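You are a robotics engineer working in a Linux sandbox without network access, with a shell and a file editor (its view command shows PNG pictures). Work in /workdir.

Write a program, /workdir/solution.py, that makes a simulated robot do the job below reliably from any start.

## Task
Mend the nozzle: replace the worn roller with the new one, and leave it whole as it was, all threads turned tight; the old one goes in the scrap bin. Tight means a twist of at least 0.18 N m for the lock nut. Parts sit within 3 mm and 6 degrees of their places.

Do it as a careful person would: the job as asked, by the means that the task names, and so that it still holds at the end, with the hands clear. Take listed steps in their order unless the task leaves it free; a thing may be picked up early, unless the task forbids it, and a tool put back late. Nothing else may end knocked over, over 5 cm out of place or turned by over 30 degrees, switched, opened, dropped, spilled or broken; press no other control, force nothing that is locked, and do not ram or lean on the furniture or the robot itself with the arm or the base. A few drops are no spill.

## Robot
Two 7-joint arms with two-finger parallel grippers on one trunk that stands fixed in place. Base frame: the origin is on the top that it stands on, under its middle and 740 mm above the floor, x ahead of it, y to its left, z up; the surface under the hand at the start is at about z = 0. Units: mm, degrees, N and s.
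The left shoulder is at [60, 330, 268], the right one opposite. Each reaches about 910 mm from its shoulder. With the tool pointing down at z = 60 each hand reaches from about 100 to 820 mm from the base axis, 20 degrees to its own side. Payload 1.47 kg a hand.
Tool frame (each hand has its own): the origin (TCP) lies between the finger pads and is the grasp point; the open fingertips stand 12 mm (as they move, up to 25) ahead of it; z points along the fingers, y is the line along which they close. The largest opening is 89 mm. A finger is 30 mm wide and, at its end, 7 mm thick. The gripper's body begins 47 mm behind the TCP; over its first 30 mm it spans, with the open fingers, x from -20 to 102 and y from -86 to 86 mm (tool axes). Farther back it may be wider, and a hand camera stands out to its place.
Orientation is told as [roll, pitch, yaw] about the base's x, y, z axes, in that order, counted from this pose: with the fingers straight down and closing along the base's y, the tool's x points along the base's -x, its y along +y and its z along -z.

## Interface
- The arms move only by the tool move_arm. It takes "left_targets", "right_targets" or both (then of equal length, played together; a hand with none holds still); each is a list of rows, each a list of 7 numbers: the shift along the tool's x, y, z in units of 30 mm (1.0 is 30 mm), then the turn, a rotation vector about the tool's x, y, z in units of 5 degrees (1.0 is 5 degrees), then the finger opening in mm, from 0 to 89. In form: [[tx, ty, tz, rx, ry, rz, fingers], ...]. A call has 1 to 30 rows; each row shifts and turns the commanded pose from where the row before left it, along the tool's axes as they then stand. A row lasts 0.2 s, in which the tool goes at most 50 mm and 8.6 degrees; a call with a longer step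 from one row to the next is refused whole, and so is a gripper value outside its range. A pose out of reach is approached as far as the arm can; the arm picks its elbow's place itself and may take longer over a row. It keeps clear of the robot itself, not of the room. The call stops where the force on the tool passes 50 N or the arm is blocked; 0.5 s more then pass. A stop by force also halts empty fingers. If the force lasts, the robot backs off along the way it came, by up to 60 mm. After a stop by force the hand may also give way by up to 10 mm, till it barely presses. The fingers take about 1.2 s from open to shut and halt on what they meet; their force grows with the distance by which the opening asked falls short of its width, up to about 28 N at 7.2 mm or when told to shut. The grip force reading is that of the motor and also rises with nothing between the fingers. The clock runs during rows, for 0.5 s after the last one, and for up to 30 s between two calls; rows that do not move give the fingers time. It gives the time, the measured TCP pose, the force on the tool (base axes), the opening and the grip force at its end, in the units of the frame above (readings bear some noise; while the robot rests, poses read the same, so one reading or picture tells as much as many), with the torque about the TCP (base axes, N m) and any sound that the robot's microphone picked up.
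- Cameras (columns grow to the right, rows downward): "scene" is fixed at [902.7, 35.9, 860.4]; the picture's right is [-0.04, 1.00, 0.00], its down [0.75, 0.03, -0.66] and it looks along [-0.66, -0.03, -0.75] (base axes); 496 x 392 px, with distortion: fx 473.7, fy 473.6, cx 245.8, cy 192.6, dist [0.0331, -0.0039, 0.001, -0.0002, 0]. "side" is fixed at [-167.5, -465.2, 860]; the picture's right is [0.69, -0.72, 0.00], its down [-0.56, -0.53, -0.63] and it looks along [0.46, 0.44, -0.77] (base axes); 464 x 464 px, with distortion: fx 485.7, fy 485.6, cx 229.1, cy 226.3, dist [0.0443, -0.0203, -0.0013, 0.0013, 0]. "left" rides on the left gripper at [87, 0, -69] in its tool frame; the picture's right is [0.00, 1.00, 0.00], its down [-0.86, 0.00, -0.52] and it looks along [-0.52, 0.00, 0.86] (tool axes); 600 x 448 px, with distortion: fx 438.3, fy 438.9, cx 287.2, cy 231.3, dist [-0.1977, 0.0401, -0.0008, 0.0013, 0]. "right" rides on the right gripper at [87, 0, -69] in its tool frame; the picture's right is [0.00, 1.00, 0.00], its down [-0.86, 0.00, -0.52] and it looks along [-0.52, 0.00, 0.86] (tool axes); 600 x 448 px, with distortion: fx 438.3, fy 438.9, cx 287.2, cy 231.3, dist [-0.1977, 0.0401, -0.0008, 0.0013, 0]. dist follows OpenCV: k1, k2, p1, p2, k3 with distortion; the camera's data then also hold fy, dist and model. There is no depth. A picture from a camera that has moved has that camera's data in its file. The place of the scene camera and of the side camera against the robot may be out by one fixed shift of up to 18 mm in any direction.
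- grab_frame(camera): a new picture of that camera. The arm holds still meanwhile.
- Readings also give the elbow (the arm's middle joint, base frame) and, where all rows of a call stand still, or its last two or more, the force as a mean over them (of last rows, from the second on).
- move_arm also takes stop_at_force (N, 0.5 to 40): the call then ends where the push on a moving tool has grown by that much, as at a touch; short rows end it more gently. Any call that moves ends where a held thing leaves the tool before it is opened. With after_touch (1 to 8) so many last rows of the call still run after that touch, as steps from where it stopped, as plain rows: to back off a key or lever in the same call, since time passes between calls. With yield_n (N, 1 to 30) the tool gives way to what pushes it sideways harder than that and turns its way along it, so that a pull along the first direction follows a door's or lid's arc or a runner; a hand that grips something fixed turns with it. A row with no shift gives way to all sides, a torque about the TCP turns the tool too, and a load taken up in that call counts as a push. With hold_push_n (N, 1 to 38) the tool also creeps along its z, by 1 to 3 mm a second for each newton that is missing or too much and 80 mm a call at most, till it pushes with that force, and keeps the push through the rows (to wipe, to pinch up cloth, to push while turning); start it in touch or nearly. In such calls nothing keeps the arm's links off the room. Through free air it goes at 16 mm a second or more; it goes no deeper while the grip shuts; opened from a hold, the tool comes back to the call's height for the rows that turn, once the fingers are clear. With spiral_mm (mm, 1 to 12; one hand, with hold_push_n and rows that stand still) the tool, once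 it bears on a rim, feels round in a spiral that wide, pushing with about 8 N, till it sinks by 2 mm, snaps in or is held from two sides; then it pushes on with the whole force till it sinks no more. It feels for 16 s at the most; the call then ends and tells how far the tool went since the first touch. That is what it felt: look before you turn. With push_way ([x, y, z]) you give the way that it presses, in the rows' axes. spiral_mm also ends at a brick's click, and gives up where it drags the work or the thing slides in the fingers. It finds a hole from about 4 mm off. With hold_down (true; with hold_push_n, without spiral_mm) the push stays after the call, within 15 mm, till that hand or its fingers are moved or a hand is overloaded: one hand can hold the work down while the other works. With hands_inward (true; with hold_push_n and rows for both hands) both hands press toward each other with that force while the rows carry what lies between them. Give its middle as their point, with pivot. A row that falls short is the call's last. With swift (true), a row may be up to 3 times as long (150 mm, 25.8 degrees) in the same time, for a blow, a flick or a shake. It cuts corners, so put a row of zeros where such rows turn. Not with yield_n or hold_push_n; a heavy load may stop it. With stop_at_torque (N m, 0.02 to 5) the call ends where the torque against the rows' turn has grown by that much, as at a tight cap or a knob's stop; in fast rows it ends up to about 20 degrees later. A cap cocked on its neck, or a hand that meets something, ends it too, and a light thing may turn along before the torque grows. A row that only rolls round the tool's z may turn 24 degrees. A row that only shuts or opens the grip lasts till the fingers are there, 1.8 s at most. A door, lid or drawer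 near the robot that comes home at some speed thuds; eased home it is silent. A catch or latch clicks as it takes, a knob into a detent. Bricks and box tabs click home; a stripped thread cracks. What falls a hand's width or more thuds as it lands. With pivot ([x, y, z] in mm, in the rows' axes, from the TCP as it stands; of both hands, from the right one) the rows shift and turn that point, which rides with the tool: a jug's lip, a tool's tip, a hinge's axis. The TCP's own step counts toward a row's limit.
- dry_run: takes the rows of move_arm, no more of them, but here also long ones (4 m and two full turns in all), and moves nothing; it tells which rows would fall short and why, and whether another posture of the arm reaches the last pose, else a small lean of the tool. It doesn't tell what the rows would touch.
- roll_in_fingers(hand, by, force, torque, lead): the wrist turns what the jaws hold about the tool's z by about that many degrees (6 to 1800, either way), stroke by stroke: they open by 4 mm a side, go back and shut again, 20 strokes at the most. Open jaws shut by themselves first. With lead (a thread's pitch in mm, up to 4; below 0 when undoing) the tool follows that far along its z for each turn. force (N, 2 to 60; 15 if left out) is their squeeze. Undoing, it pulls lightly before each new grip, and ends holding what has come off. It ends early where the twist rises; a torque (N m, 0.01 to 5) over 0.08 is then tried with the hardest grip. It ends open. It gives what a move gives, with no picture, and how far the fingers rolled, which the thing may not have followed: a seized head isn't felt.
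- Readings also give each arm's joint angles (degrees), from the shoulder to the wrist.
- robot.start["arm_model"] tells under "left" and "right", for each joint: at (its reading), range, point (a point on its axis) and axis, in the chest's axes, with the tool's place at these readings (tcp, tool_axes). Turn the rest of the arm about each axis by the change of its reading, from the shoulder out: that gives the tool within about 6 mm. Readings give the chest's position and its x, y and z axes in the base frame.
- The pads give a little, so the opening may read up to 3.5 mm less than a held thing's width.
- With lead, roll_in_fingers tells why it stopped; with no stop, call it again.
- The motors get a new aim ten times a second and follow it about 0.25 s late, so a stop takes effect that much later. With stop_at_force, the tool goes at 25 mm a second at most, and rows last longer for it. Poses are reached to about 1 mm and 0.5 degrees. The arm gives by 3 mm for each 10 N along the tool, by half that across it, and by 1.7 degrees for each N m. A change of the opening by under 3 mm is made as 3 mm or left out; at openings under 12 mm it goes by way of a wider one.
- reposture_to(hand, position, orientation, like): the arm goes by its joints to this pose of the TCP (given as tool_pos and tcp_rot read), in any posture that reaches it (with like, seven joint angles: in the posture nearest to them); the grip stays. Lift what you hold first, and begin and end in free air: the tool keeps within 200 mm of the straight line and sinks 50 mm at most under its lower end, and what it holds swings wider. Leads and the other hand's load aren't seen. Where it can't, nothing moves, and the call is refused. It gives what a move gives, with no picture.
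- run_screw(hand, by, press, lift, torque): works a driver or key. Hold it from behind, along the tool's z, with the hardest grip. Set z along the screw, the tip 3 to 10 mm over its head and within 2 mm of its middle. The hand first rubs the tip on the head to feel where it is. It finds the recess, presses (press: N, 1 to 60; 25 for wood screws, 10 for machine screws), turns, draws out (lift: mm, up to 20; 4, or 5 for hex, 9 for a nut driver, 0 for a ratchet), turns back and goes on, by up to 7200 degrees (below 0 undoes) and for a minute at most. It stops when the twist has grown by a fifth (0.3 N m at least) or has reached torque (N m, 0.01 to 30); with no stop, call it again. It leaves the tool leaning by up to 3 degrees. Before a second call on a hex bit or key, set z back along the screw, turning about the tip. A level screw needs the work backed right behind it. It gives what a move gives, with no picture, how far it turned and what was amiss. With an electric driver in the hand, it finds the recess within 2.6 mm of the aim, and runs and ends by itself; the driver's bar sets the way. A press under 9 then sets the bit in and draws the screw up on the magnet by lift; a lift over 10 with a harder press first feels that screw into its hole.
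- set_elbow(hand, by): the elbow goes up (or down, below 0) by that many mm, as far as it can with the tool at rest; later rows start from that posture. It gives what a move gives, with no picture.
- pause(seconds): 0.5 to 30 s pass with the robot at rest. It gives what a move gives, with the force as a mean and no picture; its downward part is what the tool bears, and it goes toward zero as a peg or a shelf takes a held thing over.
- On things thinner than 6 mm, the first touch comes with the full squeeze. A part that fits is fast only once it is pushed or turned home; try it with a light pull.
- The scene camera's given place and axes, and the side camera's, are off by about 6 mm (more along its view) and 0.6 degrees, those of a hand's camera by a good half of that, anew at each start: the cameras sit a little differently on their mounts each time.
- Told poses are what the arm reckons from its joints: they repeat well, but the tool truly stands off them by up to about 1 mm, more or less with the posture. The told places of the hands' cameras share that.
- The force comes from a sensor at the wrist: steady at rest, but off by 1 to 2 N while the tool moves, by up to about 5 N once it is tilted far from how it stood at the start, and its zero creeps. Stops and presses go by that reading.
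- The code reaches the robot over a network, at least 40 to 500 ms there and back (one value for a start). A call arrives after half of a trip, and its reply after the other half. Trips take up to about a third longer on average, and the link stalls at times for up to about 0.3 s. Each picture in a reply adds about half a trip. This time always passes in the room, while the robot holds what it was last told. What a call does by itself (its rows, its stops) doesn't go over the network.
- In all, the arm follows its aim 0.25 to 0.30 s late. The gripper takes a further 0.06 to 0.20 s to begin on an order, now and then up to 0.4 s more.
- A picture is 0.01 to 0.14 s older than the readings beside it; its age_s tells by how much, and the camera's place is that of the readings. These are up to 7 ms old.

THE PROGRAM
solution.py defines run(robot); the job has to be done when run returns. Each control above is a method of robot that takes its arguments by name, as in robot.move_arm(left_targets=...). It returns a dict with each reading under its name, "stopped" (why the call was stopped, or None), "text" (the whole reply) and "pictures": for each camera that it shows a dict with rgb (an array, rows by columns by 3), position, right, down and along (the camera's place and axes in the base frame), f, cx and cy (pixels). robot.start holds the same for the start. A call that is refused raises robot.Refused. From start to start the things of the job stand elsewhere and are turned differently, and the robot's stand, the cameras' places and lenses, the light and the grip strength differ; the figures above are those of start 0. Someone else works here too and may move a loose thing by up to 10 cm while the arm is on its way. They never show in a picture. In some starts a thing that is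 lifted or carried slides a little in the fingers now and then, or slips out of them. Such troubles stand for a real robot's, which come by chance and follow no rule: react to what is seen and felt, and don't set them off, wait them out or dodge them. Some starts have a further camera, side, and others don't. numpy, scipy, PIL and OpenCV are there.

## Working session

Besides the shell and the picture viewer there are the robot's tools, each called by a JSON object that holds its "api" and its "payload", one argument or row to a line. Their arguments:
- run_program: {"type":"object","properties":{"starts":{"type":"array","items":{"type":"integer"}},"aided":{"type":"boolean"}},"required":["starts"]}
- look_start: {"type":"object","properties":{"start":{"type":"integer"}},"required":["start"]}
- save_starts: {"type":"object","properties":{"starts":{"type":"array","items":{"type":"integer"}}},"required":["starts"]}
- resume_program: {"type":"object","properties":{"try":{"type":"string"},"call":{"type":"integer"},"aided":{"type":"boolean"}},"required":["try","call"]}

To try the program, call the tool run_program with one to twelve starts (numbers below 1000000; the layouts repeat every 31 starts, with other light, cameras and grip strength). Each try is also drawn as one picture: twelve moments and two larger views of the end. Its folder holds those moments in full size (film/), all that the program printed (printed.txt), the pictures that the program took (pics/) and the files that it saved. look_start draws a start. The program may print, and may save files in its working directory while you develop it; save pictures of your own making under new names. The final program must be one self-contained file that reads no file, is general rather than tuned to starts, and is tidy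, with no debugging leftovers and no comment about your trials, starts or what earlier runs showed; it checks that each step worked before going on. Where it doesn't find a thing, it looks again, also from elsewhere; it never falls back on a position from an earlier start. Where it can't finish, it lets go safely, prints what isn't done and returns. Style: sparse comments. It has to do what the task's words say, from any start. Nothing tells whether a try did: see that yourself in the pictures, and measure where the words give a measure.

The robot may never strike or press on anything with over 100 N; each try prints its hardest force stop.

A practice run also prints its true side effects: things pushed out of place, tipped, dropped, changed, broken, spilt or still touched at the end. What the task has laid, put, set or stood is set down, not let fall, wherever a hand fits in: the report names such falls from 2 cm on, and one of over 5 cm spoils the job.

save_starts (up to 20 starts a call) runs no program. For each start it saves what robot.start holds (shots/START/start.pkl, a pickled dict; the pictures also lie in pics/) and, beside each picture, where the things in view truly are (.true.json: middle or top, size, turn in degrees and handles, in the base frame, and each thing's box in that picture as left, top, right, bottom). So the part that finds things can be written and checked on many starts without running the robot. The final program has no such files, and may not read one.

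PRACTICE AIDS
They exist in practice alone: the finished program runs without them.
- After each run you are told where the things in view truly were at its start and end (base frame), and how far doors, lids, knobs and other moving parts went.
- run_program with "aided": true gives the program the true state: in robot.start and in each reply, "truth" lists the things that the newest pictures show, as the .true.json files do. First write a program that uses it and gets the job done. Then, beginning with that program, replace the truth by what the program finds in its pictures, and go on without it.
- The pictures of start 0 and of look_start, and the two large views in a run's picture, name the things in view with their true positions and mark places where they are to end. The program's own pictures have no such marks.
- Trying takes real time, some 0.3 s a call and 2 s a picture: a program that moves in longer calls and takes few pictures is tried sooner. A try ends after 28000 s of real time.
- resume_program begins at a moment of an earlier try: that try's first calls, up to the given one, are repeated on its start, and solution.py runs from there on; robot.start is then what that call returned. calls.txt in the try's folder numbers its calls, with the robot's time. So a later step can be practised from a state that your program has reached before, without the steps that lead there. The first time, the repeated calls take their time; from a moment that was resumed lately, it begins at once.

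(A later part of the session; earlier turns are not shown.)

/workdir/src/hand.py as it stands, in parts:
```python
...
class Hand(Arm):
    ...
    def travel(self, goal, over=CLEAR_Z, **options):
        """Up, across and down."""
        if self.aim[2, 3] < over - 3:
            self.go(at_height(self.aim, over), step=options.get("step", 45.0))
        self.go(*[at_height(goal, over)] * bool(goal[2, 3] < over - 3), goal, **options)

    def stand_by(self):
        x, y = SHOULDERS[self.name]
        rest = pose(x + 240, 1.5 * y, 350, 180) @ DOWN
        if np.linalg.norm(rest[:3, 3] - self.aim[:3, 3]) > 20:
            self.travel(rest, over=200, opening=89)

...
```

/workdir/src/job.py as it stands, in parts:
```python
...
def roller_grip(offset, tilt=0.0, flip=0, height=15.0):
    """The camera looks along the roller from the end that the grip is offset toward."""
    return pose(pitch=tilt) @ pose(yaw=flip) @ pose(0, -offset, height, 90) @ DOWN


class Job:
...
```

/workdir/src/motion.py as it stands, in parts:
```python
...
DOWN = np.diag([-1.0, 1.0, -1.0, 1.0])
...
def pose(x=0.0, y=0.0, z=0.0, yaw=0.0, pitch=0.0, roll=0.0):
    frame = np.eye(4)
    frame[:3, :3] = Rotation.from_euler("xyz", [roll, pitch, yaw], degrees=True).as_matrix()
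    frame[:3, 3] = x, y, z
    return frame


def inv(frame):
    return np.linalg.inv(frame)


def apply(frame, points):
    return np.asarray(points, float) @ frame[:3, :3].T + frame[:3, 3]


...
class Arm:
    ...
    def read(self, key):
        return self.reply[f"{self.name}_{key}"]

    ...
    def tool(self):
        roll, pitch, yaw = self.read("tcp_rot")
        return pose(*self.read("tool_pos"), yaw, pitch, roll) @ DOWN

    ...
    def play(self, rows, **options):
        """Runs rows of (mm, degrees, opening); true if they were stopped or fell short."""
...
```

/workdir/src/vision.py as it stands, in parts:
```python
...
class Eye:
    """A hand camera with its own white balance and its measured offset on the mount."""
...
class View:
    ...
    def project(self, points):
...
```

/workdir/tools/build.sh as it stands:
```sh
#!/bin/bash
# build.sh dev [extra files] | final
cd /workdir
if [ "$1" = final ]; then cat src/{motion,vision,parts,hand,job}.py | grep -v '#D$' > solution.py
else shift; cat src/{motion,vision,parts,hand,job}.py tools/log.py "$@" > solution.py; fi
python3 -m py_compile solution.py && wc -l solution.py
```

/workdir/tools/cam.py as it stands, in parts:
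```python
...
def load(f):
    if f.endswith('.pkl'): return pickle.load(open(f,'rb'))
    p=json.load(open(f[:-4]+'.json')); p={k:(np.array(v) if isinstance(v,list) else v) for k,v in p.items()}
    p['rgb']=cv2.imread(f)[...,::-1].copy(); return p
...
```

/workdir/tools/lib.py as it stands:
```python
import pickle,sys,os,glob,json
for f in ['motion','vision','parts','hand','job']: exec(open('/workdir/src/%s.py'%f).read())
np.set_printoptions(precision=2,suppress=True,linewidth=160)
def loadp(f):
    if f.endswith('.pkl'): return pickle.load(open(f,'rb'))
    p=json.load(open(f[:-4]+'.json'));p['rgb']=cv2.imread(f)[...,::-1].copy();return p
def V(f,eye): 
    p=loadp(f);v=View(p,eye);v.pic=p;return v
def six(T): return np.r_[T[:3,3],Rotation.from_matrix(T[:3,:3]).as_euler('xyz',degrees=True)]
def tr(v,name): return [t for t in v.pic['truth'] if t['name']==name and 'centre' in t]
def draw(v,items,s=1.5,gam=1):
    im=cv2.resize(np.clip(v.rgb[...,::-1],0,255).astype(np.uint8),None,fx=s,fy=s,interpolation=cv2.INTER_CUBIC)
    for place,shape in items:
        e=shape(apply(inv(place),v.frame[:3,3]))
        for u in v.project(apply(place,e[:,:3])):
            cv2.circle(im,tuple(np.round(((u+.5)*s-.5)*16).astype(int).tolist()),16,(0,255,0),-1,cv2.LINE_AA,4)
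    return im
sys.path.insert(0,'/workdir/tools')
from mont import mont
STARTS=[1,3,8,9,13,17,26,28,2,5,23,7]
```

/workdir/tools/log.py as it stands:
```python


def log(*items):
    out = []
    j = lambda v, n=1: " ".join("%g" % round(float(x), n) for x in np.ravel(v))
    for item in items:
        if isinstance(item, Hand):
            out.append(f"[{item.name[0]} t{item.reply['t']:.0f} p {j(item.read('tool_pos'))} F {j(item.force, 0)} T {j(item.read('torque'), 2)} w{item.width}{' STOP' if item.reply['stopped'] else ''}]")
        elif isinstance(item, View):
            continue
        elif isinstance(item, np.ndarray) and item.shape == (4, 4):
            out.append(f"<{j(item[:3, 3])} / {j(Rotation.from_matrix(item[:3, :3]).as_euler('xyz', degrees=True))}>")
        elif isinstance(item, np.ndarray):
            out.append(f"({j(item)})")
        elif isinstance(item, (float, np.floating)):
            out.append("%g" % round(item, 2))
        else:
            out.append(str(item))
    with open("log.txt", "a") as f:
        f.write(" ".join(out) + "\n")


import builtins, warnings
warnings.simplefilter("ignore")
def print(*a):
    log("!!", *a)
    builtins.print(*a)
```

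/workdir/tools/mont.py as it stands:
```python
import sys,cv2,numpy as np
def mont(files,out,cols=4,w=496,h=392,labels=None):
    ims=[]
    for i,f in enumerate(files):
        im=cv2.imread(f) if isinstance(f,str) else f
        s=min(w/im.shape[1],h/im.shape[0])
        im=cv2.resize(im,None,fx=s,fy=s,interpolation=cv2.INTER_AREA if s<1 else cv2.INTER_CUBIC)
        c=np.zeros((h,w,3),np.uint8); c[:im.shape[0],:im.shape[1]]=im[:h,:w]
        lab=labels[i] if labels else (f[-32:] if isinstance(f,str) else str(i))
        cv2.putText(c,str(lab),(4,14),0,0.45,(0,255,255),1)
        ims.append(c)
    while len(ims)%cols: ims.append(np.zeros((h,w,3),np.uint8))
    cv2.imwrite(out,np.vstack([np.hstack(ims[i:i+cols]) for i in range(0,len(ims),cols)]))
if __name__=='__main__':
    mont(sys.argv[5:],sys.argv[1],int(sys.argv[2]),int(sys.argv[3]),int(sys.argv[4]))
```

```bash
cd /workdir; cut -c1-150 runs/021_start0/log.txt | tail -n +26; echo; cut -c1-150 runs/021_start1/log.txt | grep -v -e '^pull' -e '^loc' -e hover | tail -42 | head -34
```

```text
park lock nut -0.99 [r t501 p 354.2 -154.6 30.4 F 0 -0 0 T 0.07 0.07 0.01 w25.2 STOP]
loc lock nut <352.7 -159.4 11.3 / -0.1 -1 -14.6> 0.94
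== taking off the right lock nut 509.3
loc lock nut <351.4 97.1 49.4 / 0.2 1.1 15.2> 0.97
hover lock nut (-0.2 -0.6 -0.5) 1
pull 11 [l t634 p 351.3 100.8 79 F -0 1 -0 T -0.08 -0.04 0 w25.2]
park lock nut -2.5 [l t645 p 388.3 210.5 29 F -0 0 1 T -0.06 0 -0.01 w25.2 STOP]
loc lock nut <392.2 207.3 12.4 / 0.8 -1.7 45.3> 0.9
== taking off the left lock nut 659.2
loc sole plate <346.9 44 -106.2 / 0.6 -14.5 179.8> 0.34
loc sole plate <353.7 20.6 2.1 / 0.3 -2.1 0.3> 1
hover sole plate (-0.5 -0.4 -0.3) 0.73
pick sole plate [l t676 p 351.8 20.3 66.9 F -0 0 0 T -0.07 -0.02 -0.01 w18.0] 66.6
park sole plate 2.14 [l t689 p 191.5 21.2 32.9 F -1 1 0 T -0.29 -0.12 -0.01 w13.9 STOP]
loc sole plate <192.9 21.6 -32.4 / 0.3 -2.5 0.1> 1
== taking off the sole plate 698.6
loc scrap bin <264.1 345 -1.6 / 0 0.5 -0.2> 0.95
shell <350.8 21.3 0 / 0 -0 0.3> 1
pick worn roller [l t718 p 283.5 20.1 64.3 F -0 1 2 T -0.07 -0.04 -0.01 w39.1 STOP] 53
worn [l t720 p 283.5 20 64.3 F 0 0 0 T -0.03 0 0 w39.1]
bin 0.2 [l t734 p 266.4 343.9 56.5 F -1 0 1 T -0.13 -0.04 -0.01 w38.8 STOP]
== scrapping the worn roller 737.5
loc new roller <277 -347.2 21 / 1.4 -1.8 33.5> 0.76
roll 4.1
hover new roller (-0.3 1.2 1.2) 0.65
pick new roller [r t759 p 292.5 -370.3 36 F -0 -0 0 T 0.06 -0.03 0.02 w51.7] 35.57
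grip <-0.8 -29.6 15.9 / -177.8 0.1 -89.8>
park new roller -1.2 [r t774 p 403.7 -372.9 34.6 F 1 0 -1 T -0.05 0.11 0.02 w40.1 STOP]
loc new roller <405 -345.8 19.7 / 0.2 -0.4 0.1> 0.76
roll -0.94
shell <351.5 22.4 -0 / 0 -0 0.5> 1
hover new roller (-0.2 1.6 -0.1) 0.63
pick new roller [r t805 p 405.5 -373.6 34.4 F 0 0 0 T -0.02 0.06 0.02 w52.0] 34.71
grip <1 -29.4 14.9 / -180 0.1 -90>
held new roller <0.4 -2.4 0.2 / -0.2 -0 -0> 0.61
low end 0.09 [r t822 p 281.9 51.3 86.4 F 0 0 -1 T 0.03 0.02 0.06 w40.1]
pushed 8.5 [r t832 p 283 43.4 88.1 F -0 8 -0 T 0.16 0.06 -0.17 w40.1]
level [r t834 p 283.1 45.6 76.1 F 1 7 -0 T 0.25 0.06 -0.23 w40.1]
down [r t835 p 282.7 46.4 70.5 F 1 8 0 T -0.06 0.09 -0.18 w40.1]
loc new roller <284 20.1 37.6 / -0.6 3.3 0> 0.78
== putting in the new roller 851.5
loc sole plate <192.3 21.6 -32.8 / 0.3 -1.7 0.1> 1
shell <351.2 20.8 -0 / 0 -0 0.2> 1
hover sole plate (-0.1 -0.7 -0) 0.72
pick sole plate [l t871 p 189.8 21.6 32.6 F -0 0 1 T -0.08 -0.04 0 w17.7] 31.72
held sole plate <-0.5 -1 0.4 / -0.2 -0.3 -0.5> 0.78
plate 18.41 [l t883 p 350.9 21.3 83.9 F -0 0 1 T 0.15 0.02 0.04 w13.9 STOP]
spiral 1.22 [l t888 p 352.4 21.2 66.7 F -0 1 4 T -0.07 0.04 0.03 w13.9 STOP]
loc sole plate <351.5 20.7 0.6 / 0.3 0.5 -0.1> 1
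== putting back the sole plate 896
loc lock nut <352.7 -159.4 11.9 / -0.5 -0.8 -14.8> 0.94
hover lock nut (0.4 0 -0.3) 1
pick lock nut [r t916 p 352.5 -154.4 32.1 F 1 -0 1 T 0.04 0.08 0.03 w36.4] 31.88
held lock nut <0.5 -0.1 -0.6 / -0 0.2 -0> 0.51
stud (1.1 2.3) 0.73
set 4.48 [r t928 p 351.5 -48.1 79.7 F 0 -0 0 T 0.05 0.03 0.02 w25.8 STOP]
spiral -0.39 [r t936 p 352.7 -50 74.8 F -0 -1 6 T 0.07 0 0 w25.8 STOP]
hover lock nut (0.5 -1.9 0.3) 1
twists 6 0.02 (-0.1 1.5 0.3 1.4 2.5 -0.6 1.5 1.6 0.6 3.7 2.7 2.7 0.5 0.7 2.8 1.7 1.8 1.2 3.2 -1.1 1.6 3.9 1.9 0)
twists 11 0.02 (13.6 16.3 13.5 12.5 8.6 13.5 25.8 17.7 26.3)
loc lock nut <351.6 -55.2 48.3 / -0.7 -1 -45.1> 0.88
== tightening the right lock nut 1115.5
loc lock nut <392.3 207.4 12.6 / -0.8 -1.3 82.3> 0.92
hover lock nut (-0.4 0.3 -0.5) 1
pick lock nut [l t1141 p 390 211.3 33.2 F -0 1 -0 T -0.09 -0.06 -0.01 w36.0] 32.59
held lock nut <1.1 0.2 -1.6 / -0 -1.1 0> 0.68
stud (1.1 1) 0.75
set 0.59 [l t1154 p 352.7 101.4 76.2 F 1 0 0 T -0.06 0.02 -0.01 w25.8 STOP]
hover lock nut (-0.3 -0.7 -0.1) 1
twists 11 -0.05 (19.6 24.8 21.7 22 14.7 25.1 21 26.6)
loc lock nut <352 97.1 50 / -0.1 0.8 -29.9> 0.98
== tightening the left lock nut 1295.2
!! The nozzle is mended.

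spots (374 -420) (352 -164) (392 212) -0
== looking the nozzle over 49.9
park lock nut -0.72 [r t194 p 352.9 -158.9 30.7 F 0 -0 1 T -0.11 -0.04 0.01 w25.2 STOP]
== taking off the right lock nut 202.3
park lock nut 0.71 [l t334 p 388.5 215.4 32 F -0 0 0 T -0.03 -0.01 0.02 w25.2 STOP]
== taking off the left lock nut 347.2
pick sole plate [r t368 p 349.7 18.3 66.6 F -0 0 -0 T -0.06 -0.04 0.01 w18.1] 66.32
park sole plate 2.23 [r t384 p 374.2 -419.5 33.4 F -0 0 -1 T -0.02 -0.13 0 w14.1 STOP]
== taking off the sole plate 392.3
shell <350.6 19.7 -0 / 0 -0 0.1> 0.97
pick worn roller [l t412 p 283.2 20.2 63 F -0 0 -2 T -0.06 -0.03 0.03 w39.7 STOP] 53
worn [l t414 p 283.5 19.8 63.9 F -0 0 -0 T -0.01 -0.03 0.03 w39.7]
bin -1.7 [l t428 p 265.7 346 54.2 F 0 0 -2 T -0.05 -0.02 0.03 w39.7 STOP]
== scrapping the worn roller 430.2
roll 27.75
pick new roller [r t448 p 294.1 -241.5 39.1 F -0 1 0 T -0.1 -0.07 0.04 w51.7] 39.33
grip <-4.1 -30.2 16.3 / -166.1 0.3 -89.9>
park new roller 1.34 [r t465 p 134.4 -30.9 37.5 F -1 0 -1 T 0 -0.11 0.02 w40.7 STOP]
roll 3.39
shell <350.5 19.7 -0 / 0 -0 0> 0.99
pick new roller [l t490 p 131 -87.3 36 F -0 0 -0 T -0.01 -0.07 0.03 w52.1] 34.94
grip <-0.4 -29 16.6 / -179.9 0.1 -89.9>
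held new roller <-0.4 -2.1 0.4 / 0.2 0 -0> 0.69
low end 1.02 [l t502 p 282.1 -10.1 89.1 F -0 0 -2 T -0.1 -0.05 0.03 w39.9]
pushed 7 [l t511 p 282.1 -2.5 90.1 F 1 -9 -2 T -0.45 -0.05 -0.14 w39.9]
level [l t513 p 282.2 -5.4 77.6 F 1 -10 -1 T -0.24 -0.02 -0.13 w39.9]
down [l t514 p 282.6 -5.6 72.7 F 2 -7 1 T 0.04 -0.06 -0.16 w39.9]
== putting in the new roller 522.8
shell <350.5 20.9 -0 / 0 -0 -0> 1
pick sole plate [r t545 p 372 -419.4 31.5 F -1 1 0 T -0.14 -0.13 0 w18.1] 31.06
held sole plate <-0.7 0.6 -1.7 / -0.1 -0.6 0.2> 0.76
plate 20.95 [r t558 p 349.3 21.2 86 F -0 1 0 T 0 -0.12 -0.02 w14.1 STOP]
spiral 2.75 [r t566 p 352.1 21.8 67.8 F -1 1 5 T -0.09 -0.12 0.01 w14.1 STOP]
pick sole plate [l t590 p 350.7 22.4 66.5 F -0 1 -0 T -0.08 -0.07 0.03 w18.5] 66.28
```

View /workdir/runs/021_start0/film.png

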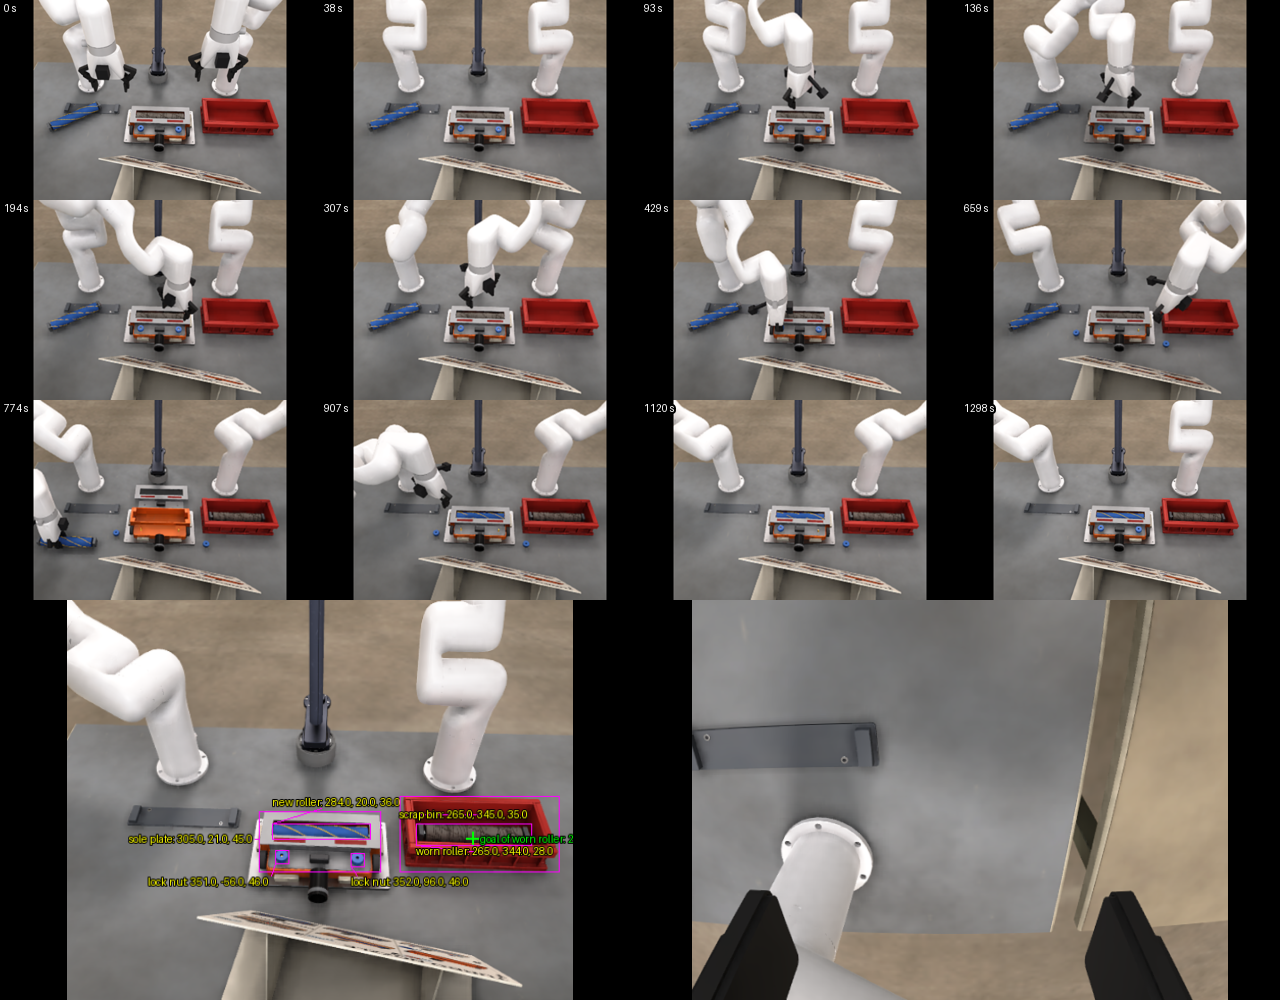

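View /workdir/runs/021_start1/film.png

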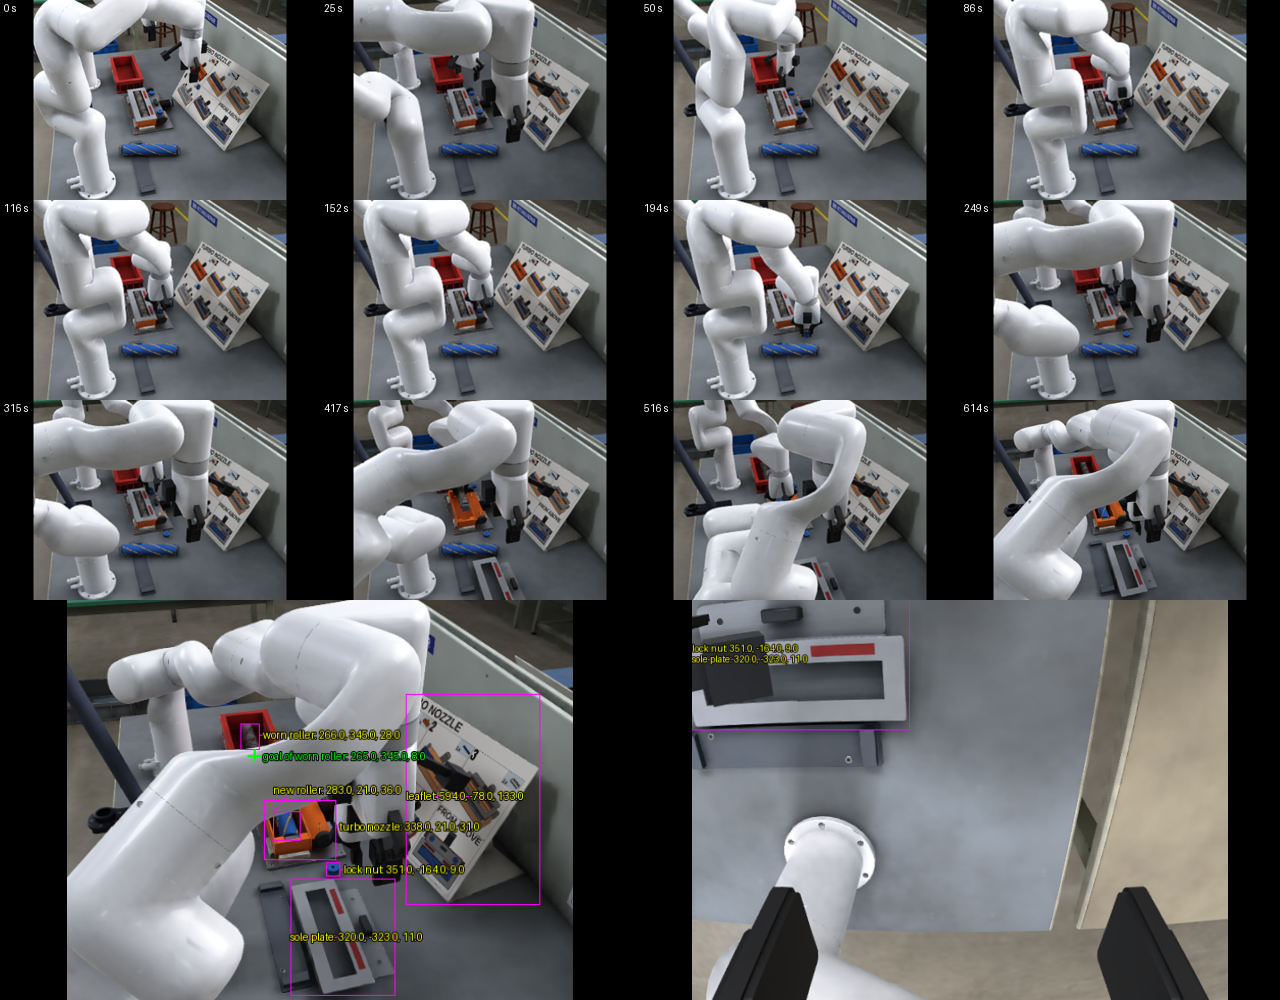

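```bash
cd /workdir; tail -22 runs/021_start1/log.txt | head -14 | cut -c1-160; tail -12 runs/021_start1/calls.txt | cut -c1-200; python3 - <<'E'
import pickle
s=pickle.load(open('/workdir/shots/0/start.pkl','rb'))
for h in ('left','right'):
    print(h,[j['range'] for j in s['arm_model'][h]['joints']] if 'joints' in s['arm_model'][h] else s['arm_model'][h])
E
```

```text
level [l t513 p 282.2 -5.4 77.6 F 1 -10 -1 T -0.24 -0.02 -0.13 w39.9]
down [l t514 p 282.6 -5.6 72.7 F 2 -7 1 T 0.04 -0.06 -0.16 w39.9]
loc new roller <282.5 21.7 36.1 / -0.2 1.4 -0> 0.79
== putting in the new roller 522.8
loc sole plate <373.6 -419.2 -33.4 / 0.2 -1.2 0.2> 1
shell <350.5 20.9 -0 / 0 -0 -0> 1
hover sole plate (0.4 0.3 0.6) 0.78
pick sole plate [r t545 p 372 -419.4 31.5 F -1 1 0 T -0.14 -0.13 0 w18.1] 31.06
held sole plate <-0.7 0.6 -1.7 / -0.1 -0.6 0.2> 0.76
plate 20.95 [r t558 p 349.3 21.2 86 F -0 1 0 T 0 -0.12 -0.02 w14.1 STOP]
spiral 2.75 [r t566 p 352.1 21.8 67.8 F -1 1 5 T -0.09 -0.12 0.01 w14.1 STOP]
loc sole plate <353 22.5 1.8 / 0 -2.1 0.1> 1
hover sole plate (-0.2 -0.5 -0) 0.7
pick sole plate [l t590 p 350.7 22.4 66.5 F -0 1 -0 T -0.08 -0.07 0.03 w18.5] 66.28
294 593.5 s move_arm
295 597.0 s move_arm
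296 598.3 s move_arm
297 603.1 s move_arm
298 604.6 s move_arm
299 609.1 s move_arm
300 609.9 s move_arm
301 610.8 s move_arm
302 611.6 s move_arm
303 612.5 s move_arm
304 613.5 s move_arm
305 614.4 s move_arm
left {'at': [52.39, -33.94, -18.65, 127.64, -10.34, 85.0, -142.42], 'range': [[-175.0, 175.0], [-116.0, 118.0], [-175.0, 175.0], [-3.0, 181.0], [-175.0, 175.0], [-95.0, 178.0], [-175.0, 175.0]], 'point': [[60.0, 330.0, 0.0], [60.0, 330.0, 0.0], [-39.8, 459.6, 243.1], [-1.3, 437.1, 270.9], [282.5, 235.5, 316.8], [282.5, 235.5, 316.8], [342.6, 189.2, 219.7]], 'axis': [[0.0, 0.0, -1.0], [0.7922, 0.6103, 0.0], [0.3407, -0.4423, -0.8297], [0.5887, 0.7884, -0.1785], [-0.7885, 0.6087, 0.0878], [0.6111, 0.7915, 0.0004], [0.0003, -0.0007, 1.0]], 'slides': [False, False, False, False, False, False, False], 'tcp': [342.6, 189.3, 69.9], 'tool_axes': [[-1.0, 0.0016, 0.0003], [0.0016, 1.0, 0.0007], [-0.0003, 0.0007, -1.0]]}
right {'at': [54.64, -23.75, -18.33, 125.91, -7.47, 76.89, -140.53], 'range': [[-175.0, 175.0], [-116.0, 118.0], [-175.0, 175.0], [-3.0, 181.0], [-175.0, 175.0], [-95.0, 178.0], [-175.0, 175.0]], 'point': [[60.0, -330.0, 0.0], [60.0, -330.0, 0.0], [-8.3, -426.2, 268.2], [31.6, -398.6, 288.3], [308.9, -183.2, 285.4], [308.9, -183.2, 285.4], [367.5, -134.9, 188.3]], 'axis': [[0.0, 0.0, 1.0], [-0.8155, 0.5788, 0.0], [-0.2331, -0.3285, 0.9153], [-0.6076, 0.7841, 0.1267], [0.7517, 0.6192, -0.227], [-0.6358, 0.7719, 0.0], [-0.0002, -0.0002, -1.0]], 'slides': [False, False, False, False, False, False, False], 'tcp': [367.5, -134.9, 38.5], 'tool_axes': [[-1.0, -0.0001, 0.0002], [-0.0001, 1.0, -0.0002], [-0.0002, -0.0002, -1.0]]}
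```

```bash
cd /workdir; cat > /tmp/r.py <<'E'

def run(robot):
    job=Job(robot);R=job.hands['right'];L=job.hands['left']
    def sh(h,tag):
        print(tag,h.name[0],h.reply['t'],h.read('tool_pos'),'E',h.read('elbow'),'J',np.round(h.read('joint angles')).astype(int).tolist(),h.reply['stopped'] or '')
    R.stand_by();sh(R,'standby');L.stand_by();sh(L,'standby')
    R.travel(pose(365,-330,398,180,9)@DOWN,over=398);sh(R,'over')
    R.travel(pose(352,-56,200,90)@DOWN);sh(R,'nut')
    for k in range(4):
        R.play([[0,0,0,0,0,-22.5,31]]*8,pivot=[-5,0,0]);sh(R,'fwd') if k==3 else 0
        R.play([[0,0,0,0,0,22.5,31]]*8,pivot=[-5,0,0]);sh(R,'back')
    R.stand_by();sh(R,'standby')
    R.travel(pose(352,-56,200,270)@DOWN);sh(R,'nut')
    R.stand_by();sh(R,'standby')
    R.reply=robot.set_elbow(hand='right',by=300);sh(R,'elbow');print(R.reply['text'][:300])
    R.travel(pose(352,-56,200,90)@DOWN);sh(R,'nut')
    R.reply=robot.set_elbow(hand='right',by=300);sh(R,'elbow')
    R.travel(pose(150,-150,130,90)@DOWN);sh(R,'near')
    R.travel(pose(200,-500,130,180)@DOWN);sh(R,'near')
    R.reply=robot.reposture_to(hand='right',position=[300,-495,350],orientation=[0,0,180],like=[-35,-30,0,130,0,80,0]);sh(R,'repos')
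    L.reply=robot.reposture_to(hand='left',position=[300,495,350],orientation=[0,0,180],like=[-35,-30,0,130,0,80,0]);sh(L,'repos')
E
tools/build.sh dev /tmp/r.py
```

```text
1190 solution.py
```

{"api": "run_program", "payload": {
  "starts": [0],
  "aided": true
}}

```text
start 0: the program crashed; ended at 56 s after 21 calls; force stops 0; side effects: none; picture: runs/022_start0/film.png
truly, at the start (base frame, mm): new roller middle [277.0, -348.0, 23.0], turned 124.0 degrees; sole plate middle [306.0, 20.0, 45.0], turned -90.0 degrees; lock nut middle [352.0, 96.0, 46.0], turned -90.0 degrees; lock nut middle [352.0, -56.0, 46.0], turned -90.0 degrees; worn roller middle [284.0, 20.0, 36.0], turned -90.0 degrees; scrap bin top [265.0, 345.0, 8.0], turned -90.0 degrees; turbo nozzle middle [339.0, 20.0, 31.0], turned -90.0 degrees; scrap bin middle [265.0, 345.0, 35.0], turned -90.0 degrees; leaflet middle [581.0, 81.0, 133.0], turned -100.0 degrees
truly, at the end (base frame, mm): new roller middle [277.0, -348.0, 23.0], turned 124.0 degrees; sole plate middle [306.0, 20.0, 45.0], turned -90.0 degrees; lock nut middle [352.0, 96.0, 46.0], turned -90.0 degrees; lock nut middle [352.0, -56.0, 46.0], turned -90.0 degrees; worn roller middle [284.0, 20.0, 36.0], turned -90.0 degrees; scrap bin top [265.0, 345.0, 8.0], turned -90.0 degrees; turbo nozzle middle [339.0, 20.0, 31.0], turned -90.0 degrees; scrap bin middle [265.0, 345.0, 35.0], turned -90.0 degrees
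95.4, 349.4] E [-82.1, 317.0, 529.0] J [-11, -38, -16, 129, -10, 88, -23] 
over r 13.9 [364.6, -330.0, 397.9] E [-83.9, -320.0, 527.9] J [-3, -39, 2, 125, 1, 85, -1] 
nut r 17.2 [350.7, -56.4, 199.0] E [-11.0, -253.1, 547.1] J [-22, -24, 60, 133, 24, 62, 114] 
back r 22.5 [351.4, -55.6, 199.7] E [-8.0, -256.9, 548.0] J [-20, -23, 59, 133, 22, 61, 115] 
back r 27.0 [350.8, -55.4, 199.0] E [-8.0, -257.9, 549.0] J [-20, -23, 58, 133, 22, 61, 116] 
back r 31.7 [350.6, -55.3, 199.3] E [-9.1, -256.9, 548.0] J [-20, -23, 59, 133, 23, 61, 115] 
fwd r 34.0 [351.1, -45.6, 199.5] E [36.9, -305.0, 564.0] J [9, -12, 33, 133, 8, 58, -52] 
back r 36.2 [351.0, -55.9, 199.5] E [-5.9, -260.0, 550.0] J [-19, -22, 58, 133, 22, 61, 116] 
standby r 39.3 [299.4, -495.1, 351.1] E [-88.9, -335.1, 526.0] J [-5, -39, -20, 128, -12, 89, -21] 
nut r 42.5 [353.9, -56.3, 197.5] E [52.1, -326.0, 565.9] J [34, -11, 9, 134, 2, 57, -48] 
standby r 45.7 [300.2, -496.2, 349.9] E [-87.1, -331.0, 527.0] J [-6, -39, -19, 128, -12, 89, -21] 
elbow r 46.9 [300.5, -495.7, 349.7] E [-75.0, -303.9, 531.9] J [-16, -37, -13, 129, -8, 88, -26] 
t: 46.9
left_tool_pos: [299.3, 494.9, 349.5]
left_tcp_rot: [-0.2, 0.2, -180.0]
left_ft_force: [-0.3, 0.3, -0.2]
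left_torque: [-0.04, -0.04, -0.01]
left_grip_width: 88.7
left_grasp_force: 0.0
left_joint angles: [-11.0, -38.5, -15.7, 129.0, -9.8, 88.2, -23.1]
left_elbow: [-82.9, 317.0, 529.1]
right_to
nut r 50.8 [351.2, -55.8, 199.2] E [-36.9, -211.1, 523.0] J [-32, -34, 67, 132, 34, 66, 106] 
elbow r 52.2 [351.8, -56.7, 199.4] E [13.1, -285.0, 558.0] J [-7, -17, 48, 134, 15, 59, 121] 
near r 54.9 [150.6, -150.5, 130.6] E [-179.0, -417.0, 422.9] J [28, -66, 39, 172, 37, 72, 123] 
Traceback (most recent call last):
  File "solution.py", line 1188, in run
    R.travel(pose(200,-500,130,180)@DOWN);sh(R,'near')
    ~~~~~~~~^^^^^^^^^^^^^^^^^^^^^^^^^^^^^
  File "solution.py", line 544, in travel
    self.go(*[at_height(goal, over)] * bool(goal[2, 3] < over - 3), goal, **options)
    ~~~~~~~^^^^^^^^^^^^^^^^^^^^^^^^^^^^^^^^^^^^^^^^^^^^^^^^^^^^^^^^^^^^^^^^^^^^^^^^^
  File "solution.py", line 538, in go
    raise Setback(f"the {self.name} hand was held up ({self.reply['stopped'] or 'out of reach'})")
<run_path>.Setback: the right hand was held up (out of reach)
```

```bash
cd /workdir; grep '^cal' runs/021_start0/log.txt | tail -2; grep '^cal' runs/021_start1/log.txt; cat >> tools/lib.py <<'E'
import re
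def eyes_of(run):
    """Eyes with the last logged calibration of a run."""
    eyes={'left':Eye(),'right':Eye()}
    for h in eyes:
        V(sorted(f for f in glob.glob(f'{run}/pics/*_{h}.png') if not f.split('/')[-1].startswith('000'))[0],eyes[h])
        l=[l for l in open(run+'/log.txt') if l.startswith('cal '+h)][-1]
        n=[float(x) for x in re.findall(r'-?[\d.]+',l.split('<')[-1])]
        eyes[h].mount=pose(*n[:3],n[5],n[4],n[3])
    return eyes
def views_of(run):
    eyes=eyes_of(run);out=[]
    for f in sorted(glob.glob(f'{run}/pics/*.png'),key=lambda f:int(f.split('/')[-1].split('_')[0])):
        h=f.split('_')[-1][:-4]
        if h in eyes and not f.split('/')[-1].startswith('000'): out.append((f,eyes[h]))
    return out
E
cat > /tmp/t4.py <<'E'
exec(open('/workdir/tools/lib.py').read())
ims=[]
vs=[V(*a) for a in views_of('runs/021_start0')[-40:]]
for v in vs:
    t=v.tool[:3,3]
    if abs(t[0]-283)<5 and 110<t[2]<120 and 45<t[1]<60:
        p=v.tool@inv(roller_grip(29.4));ims.append(draw(v,[(p,drum_shape)],1))
    if abs(t[0]-405)<5 and 100<t[2]<110:
        ims.append(draw(v,[(pose(405,-345.8,20),drum_shape)],1))
    if abs(t[0]-352)<4 and 105<t[2]<111:
        s=pose(351.6,-55.2) if t[1]<0 else pose(352,96.6)
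        u=(v.project([apply(s,(0,0,43))])[0]*6).astype(int);ims.append(draw(v,[(s,stud_shape)],6)[u[1]-220:u[1]+220,u[0]-220:u[0]+220].copy())
mont(ims,'view/a.png',4,480,380)
E
python3 /tmp/t4.py
```

```text
cal left <351.8 19.9 0 / 0 -0 -0.1> 0.96 <0.5 -1 9.1 / -0.5 -0 0>
cal right <352 20.4 0 / 0 -0 -0> 0.98 <4.3 -2.6 5.3 / 0.1 -0.6 -0>
cal left <351.7 20.3 -0 / 0 -0 0.1> 0.96 <-1.4 3.9 -6.3 / -0.1 0 0.2>
cal right <351.7 19.6 -0 / 0 0 -0.1> 0.99 <-2.6 -1.9 1.9 / 0.1 -0.1 0>
```

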